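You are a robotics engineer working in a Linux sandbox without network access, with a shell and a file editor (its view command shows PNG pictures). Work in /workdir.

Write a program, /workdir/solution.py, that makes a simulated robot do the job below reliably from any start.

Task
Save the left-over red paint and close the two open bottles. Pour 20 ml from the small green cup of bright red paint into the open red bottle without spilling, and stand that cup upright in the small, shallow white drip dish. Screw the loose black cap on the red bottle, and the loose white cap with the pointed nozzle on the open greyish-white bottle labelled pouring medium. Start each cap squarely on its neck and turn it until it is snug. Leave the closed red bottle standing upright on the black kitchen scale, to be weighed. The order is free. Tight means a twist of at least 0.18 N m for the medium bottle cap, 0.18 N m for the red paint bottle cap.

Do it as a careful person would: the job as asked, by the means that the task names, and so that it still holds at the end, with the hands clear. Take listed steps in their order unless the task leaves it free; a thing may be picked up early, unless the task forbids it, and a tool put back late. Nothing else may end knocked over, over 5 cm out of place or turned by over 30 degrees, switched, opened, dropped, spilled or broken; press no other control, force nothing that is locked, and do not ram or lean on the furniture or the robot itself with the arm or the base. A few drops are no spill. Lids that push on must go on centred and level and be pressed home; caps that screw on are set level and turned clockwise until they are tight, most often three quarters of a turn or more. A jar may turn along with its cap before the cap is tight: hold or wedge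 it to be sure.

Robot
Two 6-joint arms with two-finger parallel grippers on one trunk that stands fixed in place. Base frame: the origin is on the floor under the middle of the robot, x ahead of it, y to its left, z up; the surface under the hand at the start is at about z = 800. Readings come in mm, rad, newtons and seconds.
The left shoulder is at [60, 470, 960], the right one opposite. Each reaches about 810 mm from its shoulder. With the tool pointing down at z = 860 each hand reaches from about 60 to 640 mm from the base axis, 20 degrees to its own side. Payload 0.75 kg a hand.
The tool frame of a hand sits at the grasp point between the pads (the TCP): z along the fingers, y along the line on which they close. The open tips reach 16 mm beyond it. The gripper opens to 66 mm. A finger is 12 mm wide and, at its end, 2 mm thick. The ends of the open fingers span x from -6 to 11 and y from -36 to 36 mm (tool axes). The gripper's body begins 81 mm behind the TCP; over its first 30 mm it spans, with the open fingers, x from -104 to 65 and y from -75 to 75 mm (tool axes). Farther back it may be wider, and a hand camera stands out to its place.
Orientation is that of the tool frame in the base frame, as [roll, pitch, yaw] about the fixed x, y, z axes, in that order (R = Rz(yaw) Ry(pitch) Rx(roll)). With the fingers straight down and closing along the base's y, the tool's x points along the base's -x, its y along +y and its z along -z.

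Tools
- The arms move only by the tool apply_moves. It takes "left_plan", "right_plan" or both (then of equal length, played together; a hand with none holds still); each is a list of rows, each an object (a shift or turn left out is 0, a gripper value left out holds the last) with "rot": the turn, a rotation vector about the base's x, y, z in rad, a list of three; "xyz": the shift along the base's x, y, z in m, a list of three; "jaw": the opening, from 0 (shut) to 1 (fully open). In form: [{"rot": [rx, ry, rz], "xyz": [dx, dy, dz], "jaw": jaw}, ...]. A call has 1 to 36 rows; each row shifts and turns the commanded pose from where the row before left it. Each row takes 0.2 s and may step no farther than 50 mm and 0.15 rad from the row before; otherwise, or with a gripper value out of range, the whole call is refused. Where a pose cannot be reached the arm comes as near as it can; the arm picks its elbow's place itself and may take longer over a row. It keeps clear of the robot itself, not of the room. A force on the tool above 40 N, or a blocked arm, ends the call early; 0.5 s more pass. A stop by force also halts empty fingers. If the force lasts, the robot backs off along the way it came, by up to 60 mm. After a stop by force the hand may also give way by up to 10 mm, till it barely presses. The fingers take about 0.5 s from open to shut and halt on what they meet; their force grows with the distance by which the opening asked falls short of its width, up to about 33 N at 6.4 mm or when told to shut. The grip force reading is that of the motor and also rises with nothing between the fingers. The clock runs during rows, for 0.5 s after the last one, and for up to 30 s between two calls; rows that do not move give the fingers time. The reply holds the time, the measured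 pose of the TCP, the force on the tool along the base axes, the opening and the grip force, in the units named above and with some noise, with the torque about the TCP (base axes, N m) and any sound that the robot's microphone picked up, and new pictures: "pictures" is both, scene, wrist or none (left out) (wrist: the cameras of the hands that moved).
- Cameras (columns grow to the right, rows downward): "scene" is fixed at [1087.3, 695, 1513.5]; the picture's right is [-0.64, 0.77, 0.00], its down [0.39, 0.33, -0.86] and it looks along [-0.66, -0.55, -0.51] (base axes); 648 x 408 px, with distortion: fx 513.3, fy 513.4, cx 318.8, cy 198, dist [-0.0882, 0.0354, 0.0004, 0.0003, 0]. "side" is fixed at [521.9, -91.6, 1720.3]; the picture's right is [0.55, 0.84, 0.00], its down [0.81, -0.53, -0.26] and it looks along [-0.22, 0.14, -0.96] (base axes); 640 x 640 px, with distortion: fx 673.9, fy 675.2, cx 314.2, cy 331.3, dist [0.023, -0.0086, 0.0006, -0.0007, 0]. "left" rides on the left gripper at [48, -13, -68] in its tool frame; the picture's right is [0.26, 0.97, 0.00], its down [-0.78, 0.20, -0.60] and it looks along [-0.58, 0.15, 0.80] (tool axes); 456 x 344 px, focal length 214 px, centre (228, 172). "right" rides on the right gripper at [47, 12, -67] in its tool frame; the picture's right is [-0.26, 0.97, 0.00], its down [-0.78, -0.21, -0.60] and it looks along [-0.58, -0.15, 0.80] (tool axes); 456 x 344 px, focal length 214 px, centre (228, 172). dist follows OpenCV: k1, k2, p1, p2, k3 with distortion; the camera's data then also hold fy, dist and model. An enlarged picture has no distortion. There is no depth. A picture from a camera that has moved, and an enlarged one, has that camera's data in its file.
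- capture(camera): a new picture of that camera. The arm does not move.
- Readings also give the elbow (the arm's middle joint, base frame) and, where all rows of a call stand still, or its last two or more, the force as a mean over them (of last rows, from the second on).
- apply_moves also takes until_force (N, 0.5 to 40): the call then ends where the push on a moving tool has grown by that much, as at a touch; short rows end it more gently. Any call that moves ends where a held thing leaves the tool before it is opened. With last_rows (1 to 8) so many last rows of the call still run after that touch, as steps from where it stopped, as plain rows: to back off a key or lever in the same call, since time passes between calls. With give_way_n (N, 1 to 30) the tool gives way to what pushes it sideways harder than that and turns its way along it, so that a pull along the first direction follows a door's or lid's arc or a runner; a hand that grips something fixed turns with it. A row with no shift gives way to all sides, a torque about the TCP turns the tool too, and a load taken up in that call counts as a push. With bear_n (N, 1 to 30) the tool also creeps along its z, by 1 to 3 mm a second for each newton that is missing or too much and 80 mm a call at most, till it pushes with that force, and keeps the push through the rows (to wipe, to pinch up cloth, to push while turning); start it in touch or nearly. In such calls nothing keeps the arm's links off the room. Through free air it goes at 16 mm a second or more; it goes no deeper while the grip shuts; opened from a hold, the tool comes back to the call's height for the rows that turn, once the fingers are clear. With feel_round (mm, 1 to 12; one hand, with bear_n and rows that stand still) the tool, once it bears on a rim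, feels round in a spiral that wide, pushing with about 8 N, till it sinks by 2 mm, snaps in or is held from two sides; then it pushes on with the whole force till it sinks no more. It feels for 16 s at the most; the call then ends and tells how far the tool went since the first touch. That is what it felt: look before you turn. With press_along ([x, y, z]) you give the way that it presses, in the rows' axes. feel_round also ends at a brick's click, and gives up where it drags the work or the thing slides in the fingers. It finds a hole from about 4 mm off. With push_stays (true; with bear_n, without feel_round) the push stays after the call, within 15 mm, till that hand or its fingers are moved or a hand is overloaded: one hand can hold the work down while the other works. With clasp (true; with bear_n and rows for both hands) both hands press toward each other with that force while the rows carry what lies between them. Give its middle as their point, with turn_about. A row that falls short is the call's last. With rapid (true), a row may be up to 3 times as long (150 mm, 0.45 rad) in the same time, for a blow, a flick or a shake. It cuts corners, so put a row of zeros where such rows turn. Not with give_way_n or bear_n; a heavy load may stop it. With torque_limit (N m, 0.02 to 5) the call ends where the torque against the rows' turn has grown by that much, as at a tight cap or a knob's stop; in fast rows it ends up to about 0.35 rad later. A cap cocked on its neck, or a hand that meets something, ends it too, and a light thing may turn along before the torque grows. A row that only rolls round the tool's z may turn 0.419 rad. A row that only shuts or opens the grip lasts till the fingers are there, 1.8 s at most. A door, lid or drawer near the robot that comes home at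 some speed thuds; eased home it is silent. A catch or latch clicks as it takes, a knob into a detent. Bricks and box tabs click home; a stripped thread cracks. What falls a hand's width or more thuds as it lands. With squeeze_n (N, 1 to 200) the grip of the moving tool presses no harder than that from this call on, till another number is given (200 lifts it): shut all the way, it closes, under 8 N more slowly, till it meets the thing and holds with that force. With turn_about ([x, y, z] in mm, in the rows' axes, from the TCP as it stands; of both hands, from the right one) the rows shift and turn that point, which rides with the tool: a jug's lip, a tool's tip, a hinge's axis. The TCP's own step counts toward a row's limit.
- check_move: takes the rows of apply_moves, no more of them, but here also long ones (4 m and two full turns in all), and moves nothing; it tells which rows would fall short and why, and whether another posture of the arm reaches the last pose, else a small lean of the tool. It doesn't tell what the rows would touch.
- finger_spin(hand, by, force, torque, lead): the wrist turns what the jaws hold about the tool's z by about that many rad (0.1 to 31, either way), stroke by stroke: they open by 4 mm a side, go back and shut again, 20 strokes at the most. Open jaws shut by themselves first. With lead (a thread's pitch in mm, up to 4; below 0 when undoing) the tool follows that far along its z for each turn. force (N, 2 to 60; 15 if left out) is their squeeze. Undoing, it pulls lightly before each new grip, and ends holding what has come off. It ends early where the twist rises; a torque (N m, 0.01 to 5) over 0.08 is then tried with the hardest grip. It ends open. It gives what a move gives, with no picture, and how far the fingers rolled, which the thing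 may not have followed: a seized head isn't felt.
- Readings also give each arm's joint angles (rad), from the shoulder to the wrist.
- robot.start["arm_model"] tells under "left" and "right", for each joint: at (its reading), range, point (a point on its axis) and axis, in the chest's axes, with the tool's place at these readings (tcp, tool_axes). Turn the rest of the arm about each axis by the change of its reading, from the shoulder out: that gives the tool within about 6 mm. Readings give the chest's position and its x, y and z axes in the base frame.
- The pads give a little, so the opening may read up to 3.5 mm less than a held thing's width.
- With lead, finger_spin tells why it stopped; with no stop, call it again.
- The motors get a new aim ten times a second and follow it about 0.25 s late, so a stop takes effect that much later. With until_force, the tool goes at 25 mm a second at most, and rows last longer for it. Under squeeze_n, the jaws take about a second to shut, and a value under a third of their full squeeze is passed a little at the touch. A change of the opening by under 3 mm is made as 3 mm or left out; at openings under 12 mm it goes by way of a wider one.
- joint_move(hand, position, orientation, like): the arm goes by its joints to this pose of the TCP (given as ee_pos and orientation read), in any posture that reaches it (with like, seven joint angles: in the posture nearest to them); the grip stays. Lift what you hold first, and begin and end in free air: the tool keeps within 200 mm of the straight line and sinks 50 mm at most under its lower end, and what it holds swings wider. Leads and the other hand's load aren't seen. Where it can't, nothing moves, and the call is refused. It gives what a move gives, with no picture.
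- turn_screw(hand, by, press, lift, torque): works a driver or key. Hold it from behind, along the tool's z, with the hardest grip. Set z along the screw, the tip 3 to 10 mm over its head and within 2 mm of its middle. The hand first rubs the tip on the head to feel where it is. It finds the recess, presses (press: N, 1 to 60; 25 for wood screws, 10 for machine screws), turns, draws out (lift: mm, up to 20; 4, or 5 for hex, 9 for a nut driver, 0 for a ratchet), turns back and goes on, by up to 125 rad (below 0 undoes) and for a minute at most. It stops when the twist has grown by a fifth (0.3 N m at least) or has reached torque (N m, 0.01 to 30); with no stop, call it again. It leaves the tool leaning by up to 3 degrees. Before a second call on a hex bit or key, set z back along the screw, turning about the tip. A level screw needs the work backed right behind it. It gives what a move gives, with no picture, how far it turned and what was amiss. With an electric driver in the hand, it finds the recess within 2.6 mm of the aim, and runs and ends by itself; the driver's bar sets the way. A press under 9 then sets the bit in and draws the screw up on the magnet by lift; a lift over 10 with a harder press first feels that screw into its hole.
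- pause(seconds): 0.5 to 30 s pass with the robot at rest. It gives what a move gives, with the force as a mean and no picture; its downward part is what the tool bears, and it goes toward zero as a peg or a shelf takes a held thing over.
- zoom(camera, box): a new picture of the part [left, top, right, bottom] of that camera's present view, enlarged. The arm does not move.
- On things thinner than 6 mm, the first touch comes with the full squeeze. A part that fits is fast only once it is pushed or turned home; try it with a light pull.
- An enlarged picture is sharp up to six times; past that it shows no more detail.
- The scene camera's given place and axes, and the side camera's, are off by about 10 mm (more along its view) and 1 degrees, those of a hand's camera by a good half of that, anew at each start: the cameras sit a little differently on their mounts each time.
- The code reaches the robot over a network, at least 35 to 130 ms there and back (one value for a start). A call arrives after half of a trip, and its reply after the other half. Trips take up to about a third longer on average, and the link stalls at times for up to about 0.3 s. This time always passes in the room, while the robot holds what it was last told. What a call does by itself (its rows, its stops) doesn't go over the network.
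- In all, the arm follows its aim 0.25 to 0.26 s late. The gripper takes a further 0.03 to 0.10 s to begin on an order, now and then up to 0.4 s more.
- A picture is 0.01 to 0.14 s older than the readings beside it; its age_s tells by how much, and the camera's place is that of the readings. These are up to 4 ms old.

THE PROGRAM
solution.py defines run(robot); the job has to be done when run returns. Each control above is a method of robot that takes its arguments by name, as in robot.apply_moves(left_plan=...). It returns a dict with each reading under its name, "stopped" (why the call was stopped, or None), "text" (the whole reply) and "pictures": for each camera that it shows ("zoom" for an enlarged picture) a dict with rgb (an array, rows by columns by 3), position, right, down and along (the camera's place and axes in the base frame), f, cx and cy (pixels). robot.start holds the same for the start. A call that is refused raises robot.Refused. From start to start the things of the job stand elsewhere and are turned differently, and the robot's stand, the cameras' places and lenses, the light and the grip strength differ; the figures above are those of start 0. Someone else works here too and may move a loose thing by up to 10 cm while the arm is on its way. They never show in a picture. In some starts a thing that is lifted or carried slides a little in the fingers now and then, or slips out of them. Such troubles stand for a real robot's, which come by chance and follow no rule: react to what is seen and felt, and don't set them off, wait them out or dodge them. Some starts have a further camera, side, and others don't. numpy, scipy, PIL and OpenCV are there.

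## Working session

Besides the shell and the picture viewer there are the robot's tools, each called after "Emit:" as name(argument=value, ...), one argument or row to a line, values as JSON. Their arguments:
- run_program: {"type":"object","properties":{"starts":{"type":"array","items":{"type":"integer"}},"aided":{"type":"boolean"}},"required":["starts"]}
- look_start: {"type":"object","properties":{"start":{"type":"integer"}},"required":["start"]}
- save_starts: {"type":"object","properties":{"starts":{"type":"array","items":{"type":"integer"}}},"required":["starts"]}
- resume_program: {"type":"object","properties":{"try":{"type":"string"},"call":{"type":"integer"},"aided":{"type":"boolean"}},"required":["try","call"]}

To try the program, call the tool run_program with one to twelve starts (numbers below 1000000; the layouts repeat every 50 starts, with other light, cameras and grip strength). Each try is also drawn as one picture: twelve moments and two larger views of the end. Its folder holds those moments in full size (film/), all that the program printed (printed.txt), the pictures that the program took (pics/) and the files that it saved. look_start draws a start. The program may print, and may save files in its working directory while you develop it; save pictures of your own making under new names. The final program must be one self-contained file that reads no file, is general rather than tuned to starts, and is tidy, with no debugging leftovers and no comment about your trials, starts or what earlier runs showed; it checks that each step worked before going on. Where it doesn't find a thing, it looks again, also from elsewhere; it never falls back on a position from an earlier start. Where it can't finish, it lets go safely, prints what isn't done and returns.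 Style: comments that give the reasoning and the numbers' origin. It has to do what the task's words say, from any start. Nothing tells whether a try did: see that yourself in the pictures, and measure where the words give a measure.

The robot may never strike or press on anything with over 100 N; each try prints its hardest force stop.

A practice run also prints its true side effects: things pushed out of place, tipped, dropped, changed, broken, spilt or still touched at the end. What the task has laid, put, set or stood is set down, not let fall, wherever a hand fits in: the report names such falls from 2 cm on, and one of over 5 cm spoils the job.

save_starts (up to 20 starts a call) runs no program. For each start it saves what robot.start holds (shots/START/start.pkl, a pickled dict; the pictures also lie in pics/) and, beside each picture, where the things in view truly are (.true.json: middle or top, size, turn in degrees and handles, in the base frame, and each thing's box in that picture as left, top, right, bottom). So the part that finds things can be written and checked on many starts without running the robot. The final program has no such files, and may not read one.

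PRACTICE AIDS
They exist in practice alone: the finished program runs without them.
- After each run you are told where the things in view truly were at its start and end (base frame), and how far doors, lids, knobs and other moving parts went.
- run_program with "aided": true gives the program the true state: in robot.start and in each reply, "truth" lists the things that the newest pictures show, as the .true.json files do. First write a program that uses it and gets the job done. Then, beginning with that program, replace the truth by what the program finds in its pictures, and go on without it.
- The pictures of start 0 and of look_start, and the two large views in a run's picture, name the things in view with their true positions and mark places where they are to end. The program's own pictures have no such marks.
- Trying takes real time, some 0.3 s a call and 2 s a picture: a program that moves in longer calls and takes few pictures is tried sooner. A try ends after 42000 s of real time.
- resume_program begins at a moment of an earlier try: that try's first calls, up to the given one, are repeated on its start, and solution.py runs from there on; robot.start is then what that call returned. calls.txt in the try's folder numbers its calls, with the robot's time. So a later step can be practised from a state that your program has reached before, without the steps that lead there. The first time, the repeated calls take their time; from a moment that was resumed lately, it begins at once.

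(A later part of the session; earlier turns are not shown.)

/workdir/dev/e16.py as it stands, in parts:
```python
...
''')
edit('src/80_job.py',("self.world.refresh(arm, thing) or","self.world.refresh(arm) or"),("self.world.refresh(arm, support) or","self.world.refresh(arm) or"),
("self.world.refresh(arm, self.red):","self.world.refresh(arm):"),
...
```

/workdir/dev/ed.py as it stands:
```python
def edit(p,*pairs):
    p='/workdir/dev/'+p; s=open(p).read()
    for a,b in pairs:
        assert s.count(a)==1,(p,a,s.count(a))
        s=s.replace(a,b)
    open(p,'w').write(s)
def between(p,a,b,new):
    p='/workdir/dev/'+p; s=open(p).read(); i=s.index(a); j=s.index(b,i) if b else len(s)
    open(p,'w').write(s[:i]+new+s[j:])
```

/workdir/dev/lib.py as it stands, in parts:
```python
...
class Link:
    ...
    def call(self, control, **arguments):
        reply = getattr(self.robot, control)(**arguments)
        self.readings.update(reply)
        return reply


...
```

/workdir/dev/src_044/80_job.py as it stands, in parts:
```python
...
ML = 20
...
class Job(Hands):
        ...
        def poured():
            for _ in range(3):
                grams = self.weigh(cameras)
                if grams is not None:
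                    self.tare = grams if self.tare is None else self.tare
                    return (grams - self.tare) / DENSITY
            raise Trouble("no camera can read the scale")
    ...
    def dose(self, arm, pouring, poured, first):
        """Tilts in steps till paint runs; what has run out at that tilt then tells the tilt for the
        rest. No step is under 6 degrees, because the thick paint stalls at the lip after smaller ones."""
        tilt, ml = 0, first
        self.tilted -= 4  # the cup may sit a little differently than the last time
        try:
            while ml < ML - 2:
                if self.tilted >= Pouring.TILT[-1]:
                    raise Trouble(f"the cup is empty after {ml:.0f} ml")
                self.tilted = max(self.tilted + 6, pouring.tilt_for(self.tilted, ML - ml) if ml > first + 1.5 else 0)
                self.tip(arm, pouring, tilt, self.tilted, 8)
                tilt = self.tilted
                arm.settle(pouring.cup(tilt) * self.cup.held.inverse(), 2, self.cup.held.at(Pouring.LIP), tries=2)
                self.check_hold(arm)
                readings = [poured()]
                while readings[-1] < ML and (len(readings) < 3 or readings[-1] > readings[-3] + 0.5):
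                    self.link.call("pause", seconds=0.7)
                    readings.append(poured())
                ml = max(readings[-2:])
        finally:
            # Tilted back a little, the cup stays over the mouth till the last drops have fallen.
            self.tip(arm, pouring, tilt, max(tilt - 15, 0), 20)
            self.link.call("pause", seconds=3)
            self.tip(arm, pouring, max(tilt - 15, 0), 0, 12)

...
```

```bash
cd /workdir; for r in runs/03[3678]_* runs/04[45]_*; do echo -n "$(basename $r): "; grep -h "weigh:\|tip:" $r/notes.txt 2>/dev/null | awk '{if ($3=="weigh:") printf "%s ",$4; else printf "[%s>%s] ",$5,$7}' | cut -c1-250; echo; done
```

```text
033_start66: 149 149 [->>] 149 149 149 [->>] 149 149 149 [->>] 149 149 149 [->>] 149 149 149 [->>] 149 149 149 [->>] 150 153 155 156 156 157 157 157 [->>] 167 172 174 174 175 [->>] [->>] 176 

033_start67: 149 149 [->>] 149 149 149 [->>] 149 149 149 [->>] 149 149 149 [->>] 149 149 149 [->>] 149 149 149 [->>] 146 153 154 155 156 156 155 [->>] 169 173 175 [->>] [->>] 175 

033_start68: 149 149 [->>] 149 149 149 [->>] 149 149 149 [->>] 149 149 149 [->>] 149 149 149 [->>] 149 149 149 [->>] 149 153 155 156 157 158 158 159 159 159 [->>] 166 171 173 174 175 [->>] [->>] 176 

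033_start69: 149 149 [->>] 150 149 149 [->>] 149 149 149 [->>] 149 149 149 [->>] 149 149 149 [->>] 149 149 149 [->>] 149 149 149 [->>] 156 161 163 164 165 166 166 166 [->>] 171 174 177 [->>] [->>] 175 

033_start70: 149 149 [->>] 149 149 149 [->>] 149 149 149 [->>] 149 149 149 [->>] 149 149 149 [->>] 149 149 149 [->>] 149 152 154 155 156 156 156 [->>] 165 170 172 173 174 174 175 [->>] [->>] 175 

033_start71: 149 149 [->>] 149 149 149 [->>] 149 149 149 [->>] 149 149 149 [->>] 149 149 149 [->>] 149 149 149 [->>] 150 153 155 156 157 157 158 158 158 [->>] 165 171 173 174 175 [->>] [->>] 176 

033_start72: 149 149 [->>] 149 149 149 [->>] 149 149 149 [->>] 150 152 153 154 154 155 156 149 [->>] 156 157 158 159 159 198 [->>] [->>] 164 [->>] 161 163 164 165 198 [->>] [->>] 166 [->>] 166 166 167 198 [->>] [->>] 170 [->>] 177 [->>] [->>] 173 173 

033_start73: 149 149 [->>] 149 149 149 [->>] 149 149 149 [->>] 149 149 149 [->>] 149 149 149 [->>] 149 149 149 [->>] 149 149 149 [->>] 157 163 165 166 167 168 168 169 169 169 [->>] 169 169 169 [->>] 174 178 [->>] [->>] 179 

036_start66: 149 149 [->>] 149 149 149 [->>] 149 149 149 [->>] 149 149 149 [->>] 149 149 149 [->>] 149 149 149 [->>] 152 156 158 159 160 160 159 [->>] 164 169 171 172 172 173 173 173 [->>] [->>] 174 

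036_start70: 149 149 [->>] 149 149 149 [->>] 149 149 149 [->>] 149 149 149 [->>] 149 149 149 [->>] 149 149 149 [->>] 149 152 153 154 154 154 [->>] 169 175 [->>] [->>] 177 

036_start72: 149 149 [->>] 149 149 149 [->>] 149 149 149 [->>] 149 149 149 [->>] 149 149 149 [->>] 149 149 149 [->>] 150 154 155 156 156 156 [->>] 168 173 175 [->>] [->>] 177 

036_start74: 149 149 [->>] 149 149 149 [->>] 149 149 149 [->>] 149 149 149 [->>] 149 149 149 [->>] 149 149 149 [->>] 142 155 157 156 156 [->>] 171 175 [->>] [->>] 175 

036_start75: 149 149 [->>] 149 149 149 [->>] 149 149 149 [->>] 149 149 149 [->>] 149 149 149 [->>] 149 149 149 [->>] 150 154 156 157 157 158 158 158 [->>] 167 172 173 174 175 [->>] [->>] 176 

036_start76: 149 149 [->>] 149 149 149 [->>] 149 149 149 [->>] 149 149 149 [->>] 149 149 149 [->>] 149 149 149 [->>] 153 156 158 159 159 160 160 159 [->>] 165 169 171 172 173 174 174 174 [->>] [->>] 174 

037_start77: 149 149 [->>] 149 149 149 [->>] 149 149 149 [->>] 149 149 149 [->>] 149 149 149 [->>] 149 149 149 [->>] 152 156 158 159 158 [->>] 168 172 174 173 174 [->>] [->>] 174 

037_start78: 149 149 [->>] 149 149 149 [->>] 149 149 149 [->>] 149 149 149 [->>] 149 149 149 [->>] 149 149 149 [->>] 150 155 156 157 156 [->>] 169 174 176 [->>] [->>] 175 

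037_start79: 149 149 [->>] 149 149 149 [->>] 149 149 149 [->>] 149 149 149 [->>] 149 149 149 [->>] 149 149 149 [->>] 149 152 154 155 156 157 157 157 [->>] 166 171 173 174 175 [->>] [->>] 175 

037_start80: 149 149 [->>] 149 149 149 [->>] 149 149 149 [->>] 149 149 149 [->>] 149 149 149 [->>] 149 149 149 [->>] 150 153 155 156 156 157 157 158 158 158 [->>] 166 172 174 175 [->>] [->>] 176 

038_start70: 149 149 [->>] 149 149 149 [->>] 149 149 149 [->>] 149 149 149 [->>] 149 149 149 [->>] 149 149 149 [->>] 149 153 154 155 156 157 158 158 158 [->>] 164 170 172 174 174 175 [->>] [->>] 176 

038_start81: 149 149 [->>] 149 149 149 [->>] 149 149 149 [->>] 149 149 149 [->>] 149 149 149 [->>] 149 149 149 [->>] 134 154 155 157 158 158 157 [->>] 168 172 174 175 [->>] [->>] 174 

038_start82: 149 149 [->>] 149 149 149 [->>] 149 149 149 [->>] 149 149 149 [->>] 149 149 149 [->>] 149 149 149 [->>] 134 154 156 158 158 157 [->>] 167 172 174 174 174 [->>] [->>] 175 

038_start83: 149 149 [->>] 149 149 149 [->>] 149 149 149 [->>] 149 149 149 [->>] 149 149 149 [->>] 149 149 149 [->>] 150 153 155 156 157 158 159 159 159 [->>] 165 170 172 173 174 175 [->>] [->>] 175 

038_start84: 149 149 [->>] 149 149 149 [->>] 149 149 149 [->>] 149 149 149 [->>] 149 149 149 [->>] 149 149 149 [->>] 149 154 156 157 158 157 [->>] 167 172 173 174 175 [->>] [->>] 174 

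038_start85: 149 149 [->>] 149 149 149 [->>] 149 149 149 [->>] 149 149 149 [->>] 149 149 149 [->>] 149 149 149 [->>] 143 156 158 159 160 160 159 [->>] 167 172 174 175 [->>] [->>] 174 

044_start77: 149 149 [->>] 149 149 149 [->>] 149 149 149 [->>] 149 149 149 [->>] 149 149 149 [->>] 149 149 149 [->>] 149 151 153 154 154 155 156 156 156 [->>] 165 171 173 174 175 176 [->>] [->>] 176 

044_start78: 149 149 [->>] 149 149 149 [->>] 149 149 149 [->>] 149 149 149 [->>] 149 149 149 [->>] 149 149 149 [->>] 149 152 154 155 155 155 [->>] 169 174 176 [->>] [->>] 177 

044_start86: 149 149 [->>] 149 149 149 [->>] 149 149 149 [->>] 149 149 149 [->>] 149 149 149 [->>] 149 149 149 [->>] 135 154 155 157 158 158 157 [->>] 165 170 172 173 174 174 175 175 175 [->>] [->>] 175 

044_start87: None None None None None None None None None None None None None None None None None None None None None None None None None None None None None None None None None None None None None None None None None None None None None 

045_start78: 149 149 [->>] 149 149 149 [->>] 149 149 149 [->>] 149 149 149 [->>] 149 149 149 [->>] 149 149 149 [->>] 151 155 158 158 159 160 159 [->>] 166 171 172 173 171 [->>] [->>] 172 [->>] 172 172 172 [->>] 175 178 [->>] [->>] 180 

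045_start86: 149 149 [->>] 149 149 149 [->>] 149 149 149 [->>] 149 149 149 [->>] 149 149 149 [->>] 149 149 149 [->>] 150 153 155 156 156 157 158 159 159 160 160 160 [->>] 164 169 171 172 173 173 174 174 174 [->>] [->>] 175 

045_start87: 149 149 [->>] 149 149 149 [->>] 149 149 149 [->>] 149 149 149 [->>] 149 149 149 [->>] 149 149 149 [->>] 152 155 157 158 159 159 158 [->>] 166 170 172 173 174 175 175 176 [->>] [->>] 176 
```

```bash
cd /workdir/dev; python3 - <<'EOF'
from ed import *
edit('src/80_job.py',('''                readings = [poured()]
                while readings[-1] < ML and (len(readings) < 3 or readings[-1] > readings[-3] + 0.5):
''','''                # It waits till the flow has died down, or till there will be enough with what still runs
                # while the cup is tilted back: on the scale that came to 0.4 of the last gain.
                readings = [ml, poured()]
                while (readings[-1] + 0.4 * (readings[-1] - readings[-2]) < ML
                       and (len(readings) < 4 or readings[-1] > readings[-3] + 0.5)):
'''))
EOF
grep -n "ml = max(readings" -B12 -A3 src/80_job.py
```

```text
323-                self.tilted = max(self.tilted + 6, pouring.tilt_for(self.tilted, ML - ml) if ml > first + 1.5 else 0)
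324-                self.tip(arm, pouring, tilt, self.tilted, 8)
325-                tilt = self.tilted
326-                arm.settle(pouring.cup(tilt) * self.cup.held.inverse(), 2, self.cup.held.at(Pouring.LIP), tries=2)
327-                self.check_hold(arm)
328-                # It waits till the flow has died down, or till there will be enough with what still runs
329-                # while the cup is tilted back: on the scale that came to 0.4 of the last gain.
330-                readings = [ml, poured()]
331-                while (readings[-1] + 0.4 * (readings[-1] - readings[-2]) < ML
332-                       and (len(readings) < 4 or readings[-1] > readings[-3] + 0.5)):
333-                    self.link.call("pause", seconds=0.7)
334-                    readings.append(poured())
335:                ml = max(readings[-2:])
336-        finally:
337-            # Tilted back a little, the cup stays over the mouth till the last drops have fallen.
338-            self.tip(arm, pouring, tilt, max(tilt - 15, 0), 20)
```

```bash
cd /workdir/dev; python3 - <<'EOF'
from ed import *
between('src/80_job.py',"                # It waits till the flow has died down","        finally:\n            # Tilted back",'''                readings = [ml]
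                while ml < ML and (len(readings) < 4 or readings[-1] > readings[-3] + 0.5):
                    if len(readings) > 1:
                        self.link.call("pause", seconds=0.7)
                    readings.append(poured())
                    # What still runs while the cup is tilted back weighs in at 0.4 of the last gain, up to 1 ml.
                    ml = max(readings[-2], readings[-1] + min(1, 0.4 * (readings[-1] - readings[-2])))
''')
EOF
sed -n 312,342p src/80_job.py; ./build.sh dev/dbg.py
```

```text
            arm.line(pouring.ready() * self.cup.held.inverse(), 30)

    def dose(self, arm, pouring, poured, first):
        """Tilts in steps till paint runs; what has run out at that tilt then tells the tilt for the
        rest. No step is under 6 degrees, because the thick paint stalls at the lip after smaller ones."""
        tilt, ml = 0, first
        self.tilted -= 4  # the cup may sit a little differently than the last time
        try:
            while ml < ML - 2:
                if self.tilted >= Pouring.TILT[-1]:
                    raise Trouble(f"the cup is empty after {ml:.0f} ml")
                self.tilted = max(self.tilted + 6, pouring.tilt_for(self.tilted, ML - ml) if ml > first + 1.5 else 0)
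                self.tip(arm, pouring, tilt, self.tilted, 8)
                tilt = self.tilted
                arm.settle(pouring.cup(tilt) * self.cup.held.inverse(), 2, self.cup.held.at(Pouring.LIP), tries=2)
                self.check_hold(arm)
                readings = [ml]
                while ml < ML and (len(readings) < 4 or readings[-1] > readings[-3] + 0.5):
                    if len(readings) > 1:
                        self.link.call("pause", seconds=0.7)
                    readings.append(poured())
                    # What still runs while the cup is tilted back weighs in at 0.4 of the last gain, up to 1 ml.
                    ml = max(readings[-2], readings[-1] + min(1, 0.4 * (readings[-1] - readings[-2])))
        finally:
            # Tilted back a little, the cup stays over the mouth till the last drops have fallen.
            self.tip(arm, pouring, tilt, max(tilt - 15, 0), 20)
            self.link.call("pause", seconds=3)
            self.tip(arm, pouring, max(tilt - 15, 0), 0, 12)

    # -------- closing
```

Emit:
run_program(
  starts=[88,89,90,91,92,93,94,95],
  aided=true,
)

```text
start 88: the program ran to its end; ended at 1647 s after 1019 calls; force stops 0; side effects: none; picture: runs/046_start88/film.png
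truly, at the start (base frame, mm): red paint cup middle [291.0, -8.0, 827.0], turned 173.0 degrees; red paint bottle middle [427.0, -17.0, 874.0], turned 24.0 degrees; shallow drip dish middle [517.0, 98.0, 806.0], turned 78.0 degrees; pouring medium bottle middle [462.0, -236.0, 880.0], turned 126.0 degrees; kitchen scale pan top [398.0, 250.0, 818.0], turned -90.0 degrees; medium bottle cap middle [370.0, -250.0, 823.0], turned -90.0 degrees; red paint bottle cap middle [360.0, -140.0, 808.0], turned -90.0 degrees; turntable middle [400.0, 680.0, 866.0], turned to -0.0 degrees (shut 0.0, open 360.0); kitchen scale middle [380.0, 250.0, 809.0], turned -90.0 degrees; kitchen scale tare button middle [294.0, 195.0, 819.0], slid to -0.0 (shut 0.0, open 2.0)
truly, at the end (base frame, mm): red paint cup middle [517.0, 99.0, 831.0], turned 102.0 degrees; red paint bottle middle [398.0, 248.0, 892.0], turned 33.0 degrees; shallow drip dish middle [517.0, 98.0, 806.0], turned 78.0 degrees; pouring medium bottle middle [460.0, -236.0, 880.0], turned 65.0 degrees; kitchen scale pan top [398.0, 250.0, 818.0], turned -90.0 degrees; red paint bottle cap middle [398.0, 248.0, 962.0], turned 168.0 degrees; medium bottle cap middle [460.0, -236.0, 972.0], turned -44.0 degrees; turntable middle [400.0, 680.0, 866.0], turned to -0.0 degrees (shut 0.0, open 360.0); small empty cup middle [300.0, -660.0, 827.0], turned -90.0 degrees; kitchen scale middle [380.0, 250.0, 809.0], turned -90.0 degrees; kitchen scale tare button middle [294.0, 195.0, 819.0], slid to -0.0 (shut 0.0, open 2.0); empty pouring cup middle [620.0, 470.0, 842.0], turned -90.0 degrees
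truly, parts that move: turntable turns from 0 (shut) to 360 (open) degrees: -0 at the start, -0 to -0 on the way, -0 at the end; kitchen scale tare button slides from 0 (shut) to 2 (open) mm: -0 at the start, -0 to -0 on the way, -0 at the end; airbrush trigger slides from 0 (shut) to 4 (open) mm: -0 at the start, -0 to -0 on the way, -0 at the end
Trying to pour 20 ml into the red bottle: the red bottle is not seen between the fingers
Trying to pour 20 ml into the red bottle: the left arm was stopped in row 12 (left hand): the held thing left the tool; the commanded pose is now the measured one
21.8 ml poured
Trying to close the medium bottle: the fingers closed to 0 mm on the 60 mm wide medium bottle
Trying to close the medium bottle: the medium bottle is not seen standing where it should
Trying to close the medium bottle: the fingers closed to 39 mm on the 31 mm wide medium bottle
Trying to close the medium bottle: the white cap won't go on squarely
time 1645.6 calls 1019 pics 420 cpu 264

start 89: the program ran to its end; ended at 805 s after 506 calls; force stops 0; side effects: none; picture: runs/046_start89/film.png
truly, at the start (base frame, mm): red paint cup middle [337.0, 67.0, 827.0], turned -28.0 degrees; red paint bottle middle [396.0, -54.0, 874.0], turned -130.0 degrees; shallow drip dish middle [485.0, 104.0, 806.0], turned 86.0 degrees; pouring medium bottle middle [467.0, -320.0, 880.0], turned 110.0 degrees; kitchen scale pan top [448.0, 250.0, 818.0], turned -90.0 degrees; kitchen scale tare button middle [344.0, 195.0, 819.0], slid to -0.0 (shut 0.0, open 2.0); red paint bottle cap middle [410.0, -140.0, 808.0], turned -90.0 degrees; medium bottle cap middle [420.0, -250.0, 823.0], turned -90.0 degrees; kitchen scale middle [430.0, 250.0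, 809.0], turned -90.0 degrees
truly, at the end (base frame, mm): red paint cup middle [485.0, 104.0, 831.0], turned 20.0 degrees; red paint bottle middle [449.0, 249.0, 892.0], turned -116.0 degrees; shallow drip dish middle [485.0, 104.0, 806.0], turned 86.0 degrees; pouring medium bottle middle [467.0, -322.0, 880.0], turned 103.0 degrees; kitchen scale pan top [448.0, 250.0, 818.0], turned -90.0 degrees; medium bottle cap middle [467.0, -322.0, 972.0], turned 166.0 degrees; red paint bottle cap middle [449.0, 249.0, 962.0], turned 165.0 degrees; small empty cup middle [350.0, -660.0, 827.0], turned -90.0 degrees; turntable middle [450.0, 680.0, 866.0], turned to -0.0 degrees (shut 0.0, open 360.0); kitchen scale middle [430.0, 250.0, 809.0], turned -90.0 degrees; kitchen scale tare button middle [344.0, 195.0, 819.0], slid to -0.0 (shut 0.0, open 2.0)
truly, parts that move: kitchen scale tare button slides from 0 (shut) to 2 (open) mm: -0 at the start, -0 to -0 on the way, -0 at the end; turntable turns from 0 (shut) to 360 (open) degrees: -0 at the start, -0 to -0 on the way, -0 at the end; airbrush trigger slides from 0 (shut) to 4 (open) mm: -0 at the start, -0 to -0 on the way, -0 at the end
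20.3 ml poured
time 803.1 calls 506 pics 215 cpu 132

start 90: the program ran to its end; ended at 880 s after 554 calls; force stops 0; side effects: none; picture: runs/046_start90/film.png
truly, at the start (base frame, mm): red paint cup middle [435.0, 135.0, 827.0], turned -152.0 degrees; red paint bottle middle [433.0, -79.0, 874.0], turned 157.0 degrees; shallow drip dish middle [593.0, 109.0, 806.0], turned -139.0 degrees; pouring medium bottle middle [479.0, -260.0, 880.0], turned 38.0 degrees; kitchen scale pan top [398.0, 300.0, 818.0], turned -90.0 degrees; red paint bottle cap middle [360.0, -90.0, 808.0], turned -90.0 degrees; medium bottle cap middle [370.0, -200.0, 823.0], turned -90.0 degrees; kitchen scale middle [380.0, 300.0, 809.0], turned -90.0 degrees; turntable middle [400.0, 730.0, 866.0], turned to -0.0 degrees (shut 0.0, open 360.0); kitchen scale tare button middle [294.0, 245.0, 819.0], slid to -0.0 (shut 0.0, open 2.0); turntable base middle [400.0, 730.0, 826.0], turned -90.0 degrees
truly, at the end (base frame, mm): red paint cup middle [591.0, 110.0, 831.0], turned 142.0 degrees; red paint bottle middle [398.0, 300.0, 892.0], turned 177.0 degrees; shallow drip dish middle [593.0, 109.0, 806.0], turned -139.0 degrees; pouring medium bottle middle [478.0, -259.0, 880.0], turned 36.0 degrees; kitchen scale pan top [398.0, 300.0, 818.0], turned -90.0 degrees; red paint bottle cap middle [398.0, 300.0, 962.0], turned -88.0 degrees; medium bottle cap middle [478.0, -259.0, 972.0], turned 126.0 degrees; small empty cup middle [300.0, -610.0, 827.0], turned -90.0 degrees; kitchen scale middle [380.0, 300.0, 809.0], turned -90.0 degrees; kitchen scale tare button middle [294.0, 245.0, 819.0], slid to -0.0 (shut 0.0, open 2.0); turntable middle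 [400.0, 730.0, 866.0], turned to -0.0 degrees (shut 0.0, open 360.0); turntable base middle [400.0, 730.0, 826.0], turned -90.0 degrees; empty pouring cup middle [620.0, 520.0, 842.0], turned -90.0 degrees; air hose middle [591.0, -566.0, 804.0]
truly, parts that move: turntable turns from 0 (shut) to 360 (open) degrees: -0 at the start, -0 to -0 on the way, -0 at the end; kitchen scale tare button slides from 0 (shut) to 2 (open) mm: -0 at the start, -0 to -0 on the way, -0 at the end; airbrush trigger slides from 0 (shut) to 4 (open) mm: -0 at the start, -0 to -0 on the way, -0 at the end
19.5 ml poured
Trying to put the medium bottle back: the right arm was stopped in row 10 (right hand): the held thing left the tool; the commanded pose is now the measured one
time 878.3 calls 554 pics 238 cpu 165

start 91: the program ran to its end; ended at 794 s after 504 calls; force stops 2, the hardest at 40 N; side effects: none; picture: runs/046_start91/film.png
truly, at the start (base frame, mm): red paint cup middle [371.0, 117.0, 827.0], turned 161.0 degrees; red paint bottle middle [402.0, 5.0, 874.0], turned 178.0 degrees; shallow drip dish middle [539.0, 94.0, 806.0], turned 29.0 degrees; pouring medium bottle middle [452.0, -139.0, 880.0], turned -154.0 degrees; kitchen scale pan top [398.0, 250.0, 818.0], turned -90.0 degrees; kitchen scale tare button middle [294.0, 195.0, 819.0], slid to -0.0 (shut 0.0, open 2.0); red paint bottle cap middle [360.0, -140.0, 808.0], turned -90.0 degrees; medium bottle cap middle [370.0, -250.0, 823.0], turned -90.0 degrees; kitchen scale middle [380.0, 250.0, 809.0], turned -90.0 degrees
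truly, at the end (base frame, mm): red paint cup middle [539.0, 95.0, 831.0], turned 161.0 degrees; red paint bottle middle [398.0, 249.0, 892.0], turned -179.0 degrees; shallow drip dish middle [540.0, 93.0, 806.0], turned 29.0 degrees; pouring medium bottle middle [453.0, -139.0, 880.0], turned -159.0 degrees; kitchen scale pan top [398.0, 250.0, 818.0], turned -90.0 degrees; red paint bottle cap middle [398.0, 249.0, 962.0], turned -173.0 degrees; turntable middle [400.0, 680.0, 866.0], turned to -0.0 degrees (shut 0.0, open 360.0); small empty cup middle [300.0, -660.0, 827.0], turned -90.0 degrees; kitchen scale middle [380.0, 250.0, 809.0], turned -90.0 degrees; kitchen scale tare button middle [294.0, 195.0, 819.0], slid to -0.0 (shut 0.0, open 2.0); empty pouring cup middle [620.0, 470.0, 842.0], turned -90.0 degrees
truly, parts that move: kitchen scale tare button slides from 0 (shut) to 2 (open) mm: -0 at the start, -0 to -0 on the way, -0 at the end; turntable turns from 0 (shut) to 360 (open) degrees: -0 at the start, -0 to -0 on the way, -0 at the end; airbrush trigger slides from 0 (shut) to 4 (open) mm: -0 at the start, -0 to -0 on the way, -0 at the end
21.8 ml poured
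time 793.5 calls 504 pics 208 cpu 143

start 92: the program ran to its end; ended at 871 s after 558 calls; force stops 0; side effects: none; picture: runs/046_start92/film.png
truly, at the start (base frame, mm): red paint cup middle [286.0, 110.0, 827.0], turned 139.0 degrees; red paint bottle middle [453.0, 9.0, 874.0], turned 100.0 degrees; shallow drip dish middle [569.0, 92.0, 806.0], turned 26.0 degrees; pouring medium bottle middle [483.0, -89.0, 880.0], turned -100.0 degrees; kitchen scale pan top [398.0, 300.0, 818.0], turned -90.0 degrees; red paint bottle cap middle [360.0, -90.0, 808.0], turned -90.0 degrees; kitchen scale tare button middle [294.0, 245.0, 819.0], slid to -0.0 (shut 0.0, open 2.0); medium bottle cap middle [370.0, -200.0, 823.0], turned -90.0 degrees; kitchen scale middle [380.0, 300.0, 809.0], turned -90.0 degrees
truly, at the end (base frame, mm): red paint cup middle [568.0, 94.0, 831.0], turned 159.0 degrees; red paint bottle middle [399.0, 299.0, 892.0], turned 112.0 degrees; shallow drip dish middle [570.0, 93.0, 806.0], turned 27.0 degrees; pouring medium bottle middle [482.0, -89.0, 880.0], turned -102.0 degrees; kitchen scale pan top [398.0, 300.0, 818.0], turned -90.0 degrees; red paint bottle cap middle [399.0, 299.0, 962.0], turned -59.0 degrees; small empty cup middle [300.0, -610.0, 827.0], turned -90.0 degrees; kitchen scale middle [380.0, 300.0, 809.0], turned -90.0 degrees; kitchen scale tare button middle [294.0, 245.0, 819.0], slid to -0.0 (shut 0.0, open 2.0); turntable middle [400.0, 730.0, 866.0], turned to -0.0 degrees (shut 0.0, open 360.0); turntable base middle [400.0, 730.0, 826.0], turned -90.0 degrees; empty pouring cup middle [620.0, 520.0, 842.0], turned -90.0 degrees; air hose middle [591.0, -566.0, 804.0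]; yellow paint bottle cap middle [340.0, -880.0, 944.0], turned -89.0 degrees
truly, parts that move: kitchen scale tare button slides from 0 (shut) to 2 (open) mm: -0 at the start, -0 to -0 on the way, -0 at the end; turntable turns from 0 (shut) to 360 (open) degrees: -0 at the start, -0 to -0 on the way, -0 at the end; airbrush trigger slides from 0 (shut) to 4 (open) mm: -0 at the start, -0 to -0 on the way, -0 at the end
18.8 ml poured
Trying to close the medium bottle: the fingers closed to 0 mm on the 31 mm wide medium bottle
time 869.7 calls 558 pics 226 cpu 155

start 93: the program ran to its end; ended at 1079 s after 702 calls; force stops 0; side effects: none; picture: runs/046_start93/film.png
truly, at the start (base frame, mm): red paint cup middle [448.0, 115.0, 827.0], turned 82.0 degrees; red paint bottle middle [407.0, -20.0, 874.0], turned -30.0 degrees; shallow drip dish middle [600.0, 50.0, 806.0], turned -94.0 degrees; pouring medium bottle middle [569.0, -227.0, 880.0], turned -36.0 degrees; kitchen scale pan top [498.0, 250.0, 818.0], turned -90.0 degrees; kitchen scale tare button middle [394.0, 195.0, 819.0], slid to -0.0 (shut 0.0, open 2.0); red paint bottle cap middle [460.0, -140.0, 808.0], turned -90.0 degrees; medium bottle cap middle [470.0, -250.0, 823.0], turned -90.0 degrees; kitchen scale middle [480.0, 250.0, 809.0], turned -90.0 degrees
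truly, at the end (base frame, mm): red paint cup middle [602.0, 51.0, 831.0], turned -19.0 degrees; red paint bottle middle [500.0, 251.0, 892.0], turned -19.0 degrees; shallow drip dish middle [601.0, 50.0, 806.0], turned -95.0 degrees; pouring medium bottle middle [571.0, -228.0, 880.0], turned -33.0 degrees; kitchen scale pan top [498.0, 250.0, 818.0], turned -90.0 degrees; red paint bottle cap middle [500.0, 251.0, 962.0], turned -121.0 degrees; small empty cup middle [400.0, -660.0, 827.0], turned -90.0 degrees; turntable middle [500.0, 680.0, 866.0], turned to -0.0 degrees (shut 0.0, open 360.0); medium bottle cap middle [571.0, -228.0, 972.0], turned -53.0 degrees; kitchen scale tare button middle [394.0, 195.0, 819.0], slid to -0.0 (shut 0.0, open 2.0); kitchen scale middle [480.0, 250.0, 809.0], turned -90.0 degrees
truly, parts that move: kitchen scale tare button slides from 0 (shut) to 2 (open) mm: -0 at the start, -0 to -0 on the way, -0 at the end; turntable turns from 0 (shut) to 360 (open) degrees: -0 at the start, -0 to -0 on the way, -0 at the end; airbrush trigger slides from 0 (shut) to 4 (open) mm: -0 at the start, -0 to -0 on the way, -0 at the end
20.3 ml poured
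Trying to close the medium bottle: the white cap sits askew in the fingers
time 1077.3 calls 702 pics 270 cpu 175

start 94: the program ran to its end; ended at 845 s after 575 calls; force stops 0; side effects: none; picture: runs/046_start94/film.png
truly, at the start (base frame, mm): red paint cup middle [279.0, 73.0, 827.0], turned 123.0 degrees; red paint bottle middle [314.0, -22.0, 874.0], turned -7.0 degrees; shallow drip dish middle [478.0, 35.0, 806.0], turned 143.0 degrees; pouring medium bottle middle [483.0, -100.0, 880.0], turned -104.0 degrees; kitchen scale pan top [398.0, 250.0, 818.0], turned -90.0 degrees; kitchen scale tare button middle [294.0, 195.0, 819.0], slid to -0.0 (shut 0.0, open 2.0); red paint bottle cap middle [360.0, -140.0, 808.0], turned -90.0 degrees; medium bottle cap middle [370.0, -250.0, 823.0], turned -90.0 degrees; kitchen scale middle [380.0, 250.0, 809.0], turned -90.0 degrees
truly, at the end (base frame, mm): red paint cup middle [477.0, 38.0, 831.0], turned 141.0 degrees; red paint bottle middle [399.0, 248.0, 892.0], turned 9.0 degrees; shallow drip dish middle [477.0, 36.0, 806.0], turned 143.0 degrees; pouring medium bottle middle [483.0, -100.0, 880.0], turned -116.0 degrees; kitchen scale pan top [398.0, 250.0, 818.0], turned -90.0 degrees; red paint bottle cap middle [399.0, 248.0, 962.0], turned 160.0 degrees; turntable middle [400.0, 680.0, 866.0], turned to -0.0 degrees (shut 0.0, open 360.0); small empty cup middle [300.0, -660.0, 827.0], turned -90.0 degrees; turntable base middle [400.0, 680.0, 826.0], turned -90.0 degrees; kitchen scale middle [380.0, 250.0, 809.0], turned -90.0 degrees; kitchen scale tare button middle [294.0, 195.0, 819.0], slid to -0.0 (shut 0.0, open 2.0); medium bottle cap middle [483.0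, -100.0, 972.0], turned 155.0 degrees
truly, parts that move: kitchen scale tare button slides from 0 (shut) to 2 (open) mm: -0 at the start, -0 to -0 on the way, -0 at the end; turntable turns from 0 (shut) to 360 (open) degrees: -0 at the start, -0 to -0 on the way, -0 at the end; airbrush trigger slides from 0 (shut) to 4 (open) mm: -0 at the start, -0 to -0 on the way, -0 at the end
20.3 ml poured
time 843.9 calls 575 pics 235 cpu 139

start 95: the program ran to its end; ended at 858 s after 536 calls; force stops 0; side effects: none; picture: runs/046_start95/film.png
truly, at the start (base frame, mm): red paint cup middle [311.0, 48.0, 827.0], turned 45.0 degrees; red paint bottle middle [395.0, -56.0, 874.0], turned -82.0 degrees; shallow drip dish middle [487.0, 8.0, 806.0], turned -108.0 degrees; pouring medium bottle middle [496.0, -307.0, 880.0], turned -85.0 degrees; kitchen scale pan top [448.0, 250.0, 818.0], turned -90.0 degrees; medium bottle cap middle [420.0, -250.0, 823.0], turned -90.0 degrees; red paint bottle cap middle [410.0, -140.0, 808.0], turned -90.0 degrees; turntable middle [450.0, 680.0, 866.0], turned to -0.0 degrees (shut 0.0, open 360.0); kitchen scale middle [430.0, 250.0, 809.0], turned -90.0 degrees; kitchen scale tare button middle [344.0, 195.0, 819.0], slid to -0.0 (shut 0.0, open 2.0)
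truly, at the end (base frame, mm): red paint cup middle [486.0, 8.0, 831.0], turned 120.0 degrees; red paint bottle middle [452.0, 249.0, 892.0], turned -62.0 degrees; shallow drip dish middle [487.0, 7.0, 806.0], turned -108.0 degrees; pouring medium bottle middle [495.0, -307.0, 880.0], turned -89.0 degrees; medium bottle cap middle [495.0, -307.0, 972.0], turned 121.0 degrees; red paint bottle cap middle [452.0, 249.0, 962.0], turned 169.0 degrees; small empty cup middle [350.0, -660.0, 827.0], turned -90.0 degrees; turntable middle [450.0, 680.0, 866.0], turned to -0.0 degrees (shut 0.0, open 360.0); kitchen scale middle [430.0, 250.0, 809.0], turned -90.0 degrees; kitchen scale tare button middle [344.0, 195.0, 819.0], slid to -0.0 (shut 0.0, open 2.0)
truly, parts that move: turntable turns from 0 (shut) to 360 (open) degrees: -0 at the start, -0 to -0 on the way, -0 at the end; kitchen scale tare button slides from 0 (shut) to 2 (open) mm: -0 at the start, -0 to -0 on the way, -0 at the end; airbrush trigger slides from 0 (shut) to 4 (open) mm: -0 at the start, -0 to -0 on the way, -0 at the end
18.8 ml poured
time 856.5 calls 536 pics 218 cpu 152
```

```bash
cd /workdir; sed -n '/===== 5/,$p' runs/046_start88/notes.txt | grep -v "  settle" | cut -c1-185 | head -130
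```

```text
 715.3 #459 ===== 5 close the medium bottle
 724.5 #460 jaws: right (66.0,) -> 65.5 F 0.1 
 728.1 #464 refresh:right False 
 728.1 #467 measure:medium bottle,right at [ 459.1 -233.5  800. ] moved [0.1 0.6 0. ] [0. 0. 0.] deg tilt 0.0 like 0.31 true-mine [ 2.9 -2.5  0. ] tilt 0 
 744.6 #477 jaws: right (0, 25) -> 31.4 F 22.8 
 746.6 #478 take:medium bottle  
 752.3 #481 carry:right  
 752.3 #484 refresh:right False 
 752.3 #487 measure_held:medium bottle,right at [ 388.3 -128.9  818. ] moved [-0.9 -1.6 -0.1] [-0.5  0.5  0. ] deg tilt 0.7 like 0.31 true-mine [ 3.9 -0.7  0. ] tilt 0 
 764.5 #496 measure_held:medium bottle,right at [ 390.5 -127.4  800.5] moved [ 0.   0.4 -0.2] [0.1 0.  0. ] deg tilt 0.4 like 0.34 true-mine [ 3.9 -1.3 -0.5] tilt 1 
 767.9 #497 jaws: right (66.0,) -> 65.9 F 0.1 
 774.9 #500 release:right  
 774.9 #500 put:right  
 774.9 #502 measure:medium bottle at [ 391.3 -127.4  800. ] moved [ 0.8 -0.1  0. ] [0. 0. 0.] deg tilt 0.0 like 0.36 true-mine [ 3.7 -0.6  0. ] tilt 0 
 774.9 #502 check_standing:medium bottle  
 776.9 #503 jaws: left (66.0,) -> 65.5 F 0.1 
 786.6 #510 refresh:left False 
 799.5 #518 jaws: left (0, 28) -> 0.0 F 5.8 
 801.2 #519 jaws: left (66.0,) -> 65.9 F 0.1 
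 812.4 #523 release:left  
 865.9 #551 search:medium bottle True [ 395. -168.  800.] true-mine [ 2.6 -1.6  0. ] tilt 0 
 865.9 #551 ===== 5 close the medium bottle
 879.0 #552 jaws: right (66.0,) -> 65.9 F 0.1 
 882.8 #556 refresh:right False 
 882.8 #559 measure:medium bottle,right at [ 395.1 -168.3  800. ] moved [-0.3  0.1  0. ] [0. 0. 0.] deg tilt 0.0 like 0.34 true-mine [ 2.9 -1.7  0. ] tilt 0 
 895.8 #566 jaws: right (0, 25) -> 33.7 F 19.0 
 899.0 #568 take:medium bottle  
 902.1 #570 carry:right  
 902.1 #573 refresh:right False 
 902.1 #576 measure_held:medium bottle,right at [ 388.8 -127.9  819.5] moved [ 0.5 -1.2 -0.7] [ 0.  -0.7 -0. ] deg tilt 0.6 like 0.29 true-mine [ 4.  -0.9 -1.4] tilt 0 
 914.0 #585 measure_held:medium bottle,right at [ 390.8 -126.4  801.1] moved [-0.2  0.3 -0.2] [-0.   0.2  0. ] deg tilt 0.3 like 0.33 true-mine [ 3.4 -1.2 -1.1] tilt 1 
 917.3 #586 jaws: right (66.0,) -> 65.9 F 0.0 
 924.4 #589 release:right  
 924.4 #589 put:right  cpu 4
 924.4 #591 measure:medium bottle at [ 389.7 -127.8  800. ] moved [-1.1 -1.4  0. ] [0. 0. 0.] deg tilt 0.0 like 0.37 true-mine [ 3.3 -1.2  0. ] tilt 0 
 924.4 #591 check_standing:medium bottle  
 926.3 #592 jaws: left (66.0,) -> 65.9 F 0.1 
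 933.8 #597 refresh:left False 
 942.8 #603 jaws: left (0, 28) -> 57.0 F 25.3 
 945.3 #605 jaws: right (66.0,) -> 65.9 F 0.2 
 949.9 #610 refresh:right False 
 949.9 #613 measure:white cap,right at [ 367.  -248.4  800. ] moved [ 0.1 -0.1  0. ] [0. 0. 0.] deg tilt 0.0 like 0.42 true-mine [ 3.  -1.6 -0.8] tilt 0 
 962.3 #619 jaws: right (0, 15) -> 36.3 F 13.0 
 964.3 #620 take:white cap  
 978.3 #623 carry:right  
 978.3 #627 measure_held:white cap,right at [ 365.6 -139.9  982.6] moved [-0.3  1.2 -0.2] [-0.1  2.1 -0. ] deg tilt 2.2 like 0.23 true-mine [ 2.5 -1.3  0.6] tilt 1 
 978.3 #630 measure:medium bottle,right at [ 395.6 -136.3  801.4] moved [ 5.8 -4.6  1.4] [1.  0.9 0. ] deg tilt 0.5 like 0.20 true-mine [-6.2 -7.3 -1.4] tilt 0 
 996.7 #640 jaws: right (0,) -> 35.5 F 31.7 
 999.7 #641   bear right [6] {} moved [-0.4 -0.3 -6.4] z 979.4 rolled -0.00 T [-0.29, 0.38, 0.05] None
1016.5 #642   bear right [6] {'feel_round': 4} moved [ 3.2 -8.3 -0.2] z 979.3 rolled -0.03 T [-0.23, 0.46, -0.04] None
1022.9 #646 carry:right  
1022.9 #650 measure_held:white cap,right at [ 376.7 -142.4  985.1] moved [-0.7 -0.1 -0.3] [-0.9  2.3  0. ] deg tilt 4.4 like 0.26 true-mine [ 2.5 -1.   1.2] tilt 3 
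1022.9 #653 measure:medium bottle,right TROUBLE the medium bottle is not seen standing where it should
1032.2 #655 carry:right  
1032.2 #658 refresh:right False 
1032.2 #661 measure_held:white cap,right at [ 310.4 -209.8  821.2] moved [-0.2 -0.4 -0.8] [-0.2 -0.3 -0. ] deg tilt 0.1 like 0.17 true-mine [ 3.6 -0.2  1. ] tilt 2 
1044.2 #670 measure_held:white cap,right at [ 309.5 -208.5  799.7] moved [-0.   0.2  0.8] [-0.2  0.9 -0. ] deg tilt 1.0 like 0.24 true-mine [ 3.1 -0.6  0.5] tilt 1 
1047.5 #671 jaws: right (66.0,) -> 65.9 F 0.1 
1057.7 #674 release:right  
1057.7 #674 put:right  cpu 4
1059.3 #675 jaws: left (66.0,) -> 65.9 F 0.0 
1068.5 #678 release:left  
1122.2 #706 search:medium bottle True [ 388. -143.  800.] true-mine [ 2.2 -1.9  0. ] tilt 0 
1122.2 #706 ===== 5 close the medium bottle
1136.0 #707 jaws: right (66.0,) -> 65.9 F 0.0 
1141.2 #712 refresh:right False 
1141.2 #715 measure:medium bottle,right at [ 387.2 -143.9  800. ] moved [-0.6 -0.8  0. ] [0. 0. 0.] deg tilt 0.0 like 0.32 true-mine [ 2.8 -1.1  0. ] tilt 0 
1149.0 #718 jaws: right (0, 25) -> 38.9 F 19.5 
1149.0 #718 take:medium bottle TROUBLE the fingers closed to 39 mm on the 31 mm wide medium bottle
1150.6 #719 jaws: right (66.0,) -> 65.9 F 0.1 
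1157.6 #722 release:right  
1157.6 #730 ===== 5 close the medium bottle
1168.2 #731 jaws: right (66.0,) -> 65.9 F 0.2 
1173.3 #736 refresh:right False 
1173.3 #739 measure:medium bottle,right at [ 387.4 -144.   800. ] moved [ 0.1 -0.2  0. ] [0. 0. 0.] deg tilt 0.0 like 0.34 true-mine [ 2.6 -1.   0. ] tilt 0 
1185.0 #745 jaws: right (0, 25) -> 32.2 F 21.0 
1187.0 #746 take:medium bottle  
1190.4 #748 carry:right  
1190.4 #751 refresh:right False 
1190.4 #754 measure_held:medium bottle,right at [349.6 -89.6 819.2] moved [ 0.4 -0.5  0.6] [ 0.1 -0.4  0. ] deg tilt 0.4 like 0.32 true-mine [ 3.8 -0.7 -1.2] tilt 0 
1202.4 #763 measure_held:medium bottle,right at [350.6 -87.8 801.1] moved [ 0.  -0.3 -0.2] [-0.2 -0.1 -0. ] deg tilt 0.4 like 0.32 true-mine [ 3.  -1.1 -1.1] tilt 0 
1205.8 #764 jaws: right (66.0,) -> 65.5 F 0.0 
1213.2 #767 release:right  
1213.2 #767 put:right  cpu 4
1213.2 #769 measure:medium bottle at [349.7 -88.8 800. ] moved [-0.9 -1.   0. ] [0. 0. 0.] deg tilt 0.0 like 0.36 true-mine [ 3.3 -1.2  0. ] tilt 0 
1213.2 #769 check_standing:medium bottle  
1215.1 #770 jaws: left (66.0,) -> 65.9 F 0.1 
1223.5 #775 refresh:left False 
1233.8 #782 jaws: left (0, 28) -> 58.1 F 25.4 
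1236.3 #784 jaws: right (66.0,) -> 65.5 F 0.0 
1240.0 #788 refresh:right False 
1240.0 #791 measure:white cap,right at [ 310.6 -207.4  800. ] moved [1.1 1.1 0. ] [0. 0. 0.] deg tilt 0.0 like 0.42 true-mine [ 3.4 -1.6 -0.8] tilt 0 
1252.5 #797 jaws: right (0, 15) -> 36.3 F 13.2 
1254.5 #798 take:white cap  
1268.9 #801 carry:right  
1268.9 #805 measure_held:white cap,right at [ 330.5 -103.1  987.9] moved [0.7 1.5 0.3] [ 0.2 -0.2  0. ] deg tilt 0.6 like 0.30 true-mine [ 2.5 -1.1 -0.7] tilt 1 
1268.9 #808 measure:medium bottle,right at [349.2 -91.5 800.3] moved [-1.4  0.6  0.2] [ 0.5  0.9 -0. ] deg tilt 0.7 like 0.33 true-mine [ 4.  -0.8 -0.3] tilt 0 
1285.9 #817 jaws: right (0,) -> 35.5 F 31.9 
1288.9 #818   bear right [6] {} moved [0.9 0.4 0.2] z 973.6 rolled -0.00 T [-0.36, 0.39, -0.09] None
1305.7 #819   bear right [6] {'feel_round': 4} moved [-0.6 -0.6 -0.4] z 973.2 rolled -0.03 T [0.4, -0.53, -0.04] None
1313.6 #824 carry:right  
1313.6 #828 measure_held:white cap,right at [ 327.1 -104.3  984.4] moved [ 1.2  0.1 -2.8] [-0.3  1.1 -0. ] deg tilt 1.2 like 0.33 true-mine [ 1.5 -0.9 -2.2] tilt 1 
1313.6 #831 measure:medium bottle,right at [344.6 -91.2 800. ] moved [-1.   2.6  0.3] [ 0.9  0.3 -0. ] deg tilt 0.9 like 0.34 true-mine [ 4.4 -2.  -0. ] tilt 0 
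1327.0 #837 jaws: right (0,) -> 35.5 F 32.0 
1330.0 #838   bear right [6] {} moved [-0.6 -0.1  0.1] z 982.8 rolled -0.00 T [-0.19, -0.07, 0.02] None
1346.8 #839   bear right [6] {'feel_round': 4} moved [-1.3 -3.5 -0.2] z 982.5 rolled 0.01 T [0.36, -0.24, 0.08] None
1353.2 #843 carry:right  
1353.2 #847 measure_held:white cap,right at [ 324.5 -103.4  982.1] moved [-1.8 -0.3 -1.4] [ 0.2  0.2 -0. ] deg tilt 1.8 like 0.31 true-mine [ 2.8 -0.8  0.2] tilt 1 
1353.2 #850 measure:medium bottle,right at [345.5 -90.5 800.2] moved [-1.1 -0.4  0.4] [-0.5  0.7  0. ] deg tilt 1.0 like 0.35 true-mine [ 4.3 -2.  -0.2] tilt 0 
1371.7 #860 jaws: right (0,) -> 35.5 F 32.1 
1374.7 #861   bear right [6] {} moved [0.9 0.5 0. ] z 982.7 rolled 0.00 T [0.21, -0.29, -0.03] None
1391.9 #862   bear right [6] {'feel_round': 4} moved [ 0.2 -5.1 -0.1] z 982.7 rolled -0.01 T [0.25, 0.2, -0.08] None
1411.1 #868 carry:right  
1411.1 #871 refresh:right False 
1411.1 #874 measure_held:white cap,right at [ 447.5 -124.3  814.8] moved [ 1.3  1.5 -2.8] [ 2.2 -5.  -0. ] deg tilt 5.6 like 0.25 true-mine [ 3.6 -1.6  1.5] tilt 6 
1421.1 #881 measure_held:white cap,right at [ 448.9 -127.8  800.7] moved [0.2 0.  0.9] [ 0.3 -1.5  0. ] deg tilt 1.5 like 0.26 true-mine [ 3.7 -2.1  0.5] tilt 1 
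1424.5 #882 jaws: right (66.0,) -> 65.5 F 0.0 
1432.6 #885 release:right  
1432.6 #885 put:right  cpu 4
1434.4 #886 jaws: left (66.0,) -> 65.9 F 0.0 
1448.1 #891 release:left  
1448.1 #899 ===== 5 close the medium bottle
1457.4 #900 jaws: left (66.0,) -> 65.9 F 0.0 
1465.6 #905 search:medium bottle False [345. -91. 800.]  
1465.6 #905 refresh:left False 
1478.4 #913 jaws: left (0, 28) -> 57.7 F 24.6 
1480.8 #915 jaws: right (66.0,) -> 65.5 F 0.1 
1485.4 #919 refresh:right False 
1485.4 #922 measure:white cap,right at [ 447.9 -128.1  800. ] moved [-1.1 -0.3  0. ] [0. 0. 0.] deg tilt 0.0 like 0.40 true-mine [ 4.1 -1.9 -0.8] tilt 0 
1494.1 #925 jaws: right (0, 15) -> 35.9 F 12.7 
```

```bash
cd /workdir; grep -n "STOPPED" -B3 -A3 runs/046_start91/notes.txt | cut -c1-170; echo; grep -n "fingers closed\|-> 0.0\|-> 0\.[0-9]" -B9 -A6 runs/046_start92/notes.txt | sed -n '/medium/,$p' | cut -c1-185 | tail -24; echo;  sed -n '/===== 1/,/===== 2/p' runs/046_start88/notes.txt | grep -v "  settle\|weigh" | cut -c1-185 | head -24
```

```text
105- 268.8 #186 weigh: 178 right 
106- 275.0 #188 ===== 2 stand the cup in the dish
107- 279.4 #189   settle left [536.  92. 987.] [2.  0.6 1.2] -> [2.  0.6 1.2] 0.4deg n 0 F [-28.  22. -11.]
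108: 280.6 #190 STOPPED the left arm was stopped in row 4 (left hand): the force on the tool passed its limit at 40 N (the readings are from after the stop); the commande
109: 281.7 #191 STOPPED the left arm was stopped in row 3 (left hand): the force on the tool passed its limit at 40 N (the readings are from after the stop); the commande
110- 285.8 #193   settle left [536.  92. 859.] [-0.1 -0.1 -5.6] -> [-0.8  1.   1.5] 0.4deg n 1 F [-23.  18.  -2.]
111- 285.8 #193 carry:left  
112- 285.8 #196 refresh:left False 

197- 577.7 #360 ===== 5 close the medium bottle
198- 587.3 #361 jaws: right (66.0,) -> 66.0 F 0.0 
199- 591.6 #362   settle right [ 471. -101. 1003.] [-0.7 -2.4 -0.2] -> [-0.7 -2.4 -0.2] 0.4deg n 0 F [-18. -16.  -6.]
200- 591.6 #365 refresh:right False 
201- 591.6 #368 measure:medium bottle,right at [481.  -92.1 800. ] moved [0.2 0.3 0. ] [0. 0. 0.] deg tilt 0.0 like 0.29 true-mine [2.  3.1 0. ] tilt 0 
202- 598.8 #372   settle right [474. -98. 988.] [-1.2 -1.8 -3.7] -> [-0.  -0.1 -0.8] 0.3deg n 3 F [-10.  -9.  -2.]
203- 602.0 #374   settle right [480. -93. 964.] [-1.3 -1.7 -4.5] -> [-0.2 -0.8  0.2] 0.7deg n 1 F [3. 2. 8.]
204: 605.2 #375 jaws: right (0, 25) -> 0.0 F 0.5 
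205: 605.2 #375 take:medium bottle TROUBLE the fingers closed to 0 mm on the 31 mm wide medium bottle
206- 607.0 #376 jaws: right (66.0,) -> 65.7 F 0.0 
207- 614.5 #379 release:right  
208- 614.5 #387 ===== 5 close the medium bottle
209- 624.2 #388 jaws: right (66.0,) -> 65.7 F 0.1 
210- 628.6 #389   settle right [ 471. -101. 1003.] [-0.2 -0.   1.8] -> [-0.2 -0.   1.8] 0.6deg n 0 F [-17. -16.  -6.]
211- 628.6 #392 refresh:right False 

  46.6 #29 ===== 1 pour 20 ml into the red bottle
 102.0 #30 jaws: left (66.0,) -> 65.9 F 0.1 
 107.0 #34 refresh:left False 
 107.0 #37 measure:red bottle,left at [423.4 -16.  800. ] moved [0.5 1.  0. ] [0. 0. 0.] deg tilt 0.0 like 0.51 true-mine [ 3.6 -1.  -0.7] tilt 0 
 129.2 #52 jaws: left (0, 28) -> 50.3 F 25.2 
 132.9 #54 take:red bottle  
 138.5 #56 carry:left  
 138.5 #59 refresh:left False 
 138.5 #62 measure_held:red bottle,left TROUBLE the red bottle is not seen between the fingers
 138.5 #62 put:left,scale TROUBLE the red bottle is not seen between the fingers
 144.7 #63 STOPPED the left arm was stopped in row 12 (left hand): the held thing left the tool; the commanded pose is now the measured one [390.61  81.03 958.85]
 144.7 #63 carry:left TROUBLE the left arm was stopped in row 12 (left hand): the held thing left the tool; the commanded pose is now the measured one
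 144.7 #63 put:left TROUBLE the left arm was stopped in row 12 (left hand): the held thing left the tool; the commanded pose is now the measured one
 146.3 #64 jaws: left (66.0,) -> 65.9 F 0.0 
 153.8 #67 release:left  
 208.1 #95 search:red bottle True [392. 113. 800.] true-mine [ 4.2  0.1 -0.7] tilt 0 cpu 4
 208.1 #95 ===== 1 pour 20 ml into the red bottle
 215.2 #96 jaws: left (66.0,) -> 65.9 F 0.0 
 219.6 #100 refresh:left False 
 219.6 #103 measure:red bottle,left at [391.5 113.  800. ] moved [-0.2  0.1  0. ] [0. 0. 0.] deg tilt 0.0 like 0.56 true-mine [ 4.5  0.  -0.7] tilt 0 
 237.3 #114 jaws: left (0, 28) -> 51.4 F 25.3 
 240.4 #116 take:red bottle  
 245.8 #119 carry:left  
 245.8 #122 refresh:left False 
```

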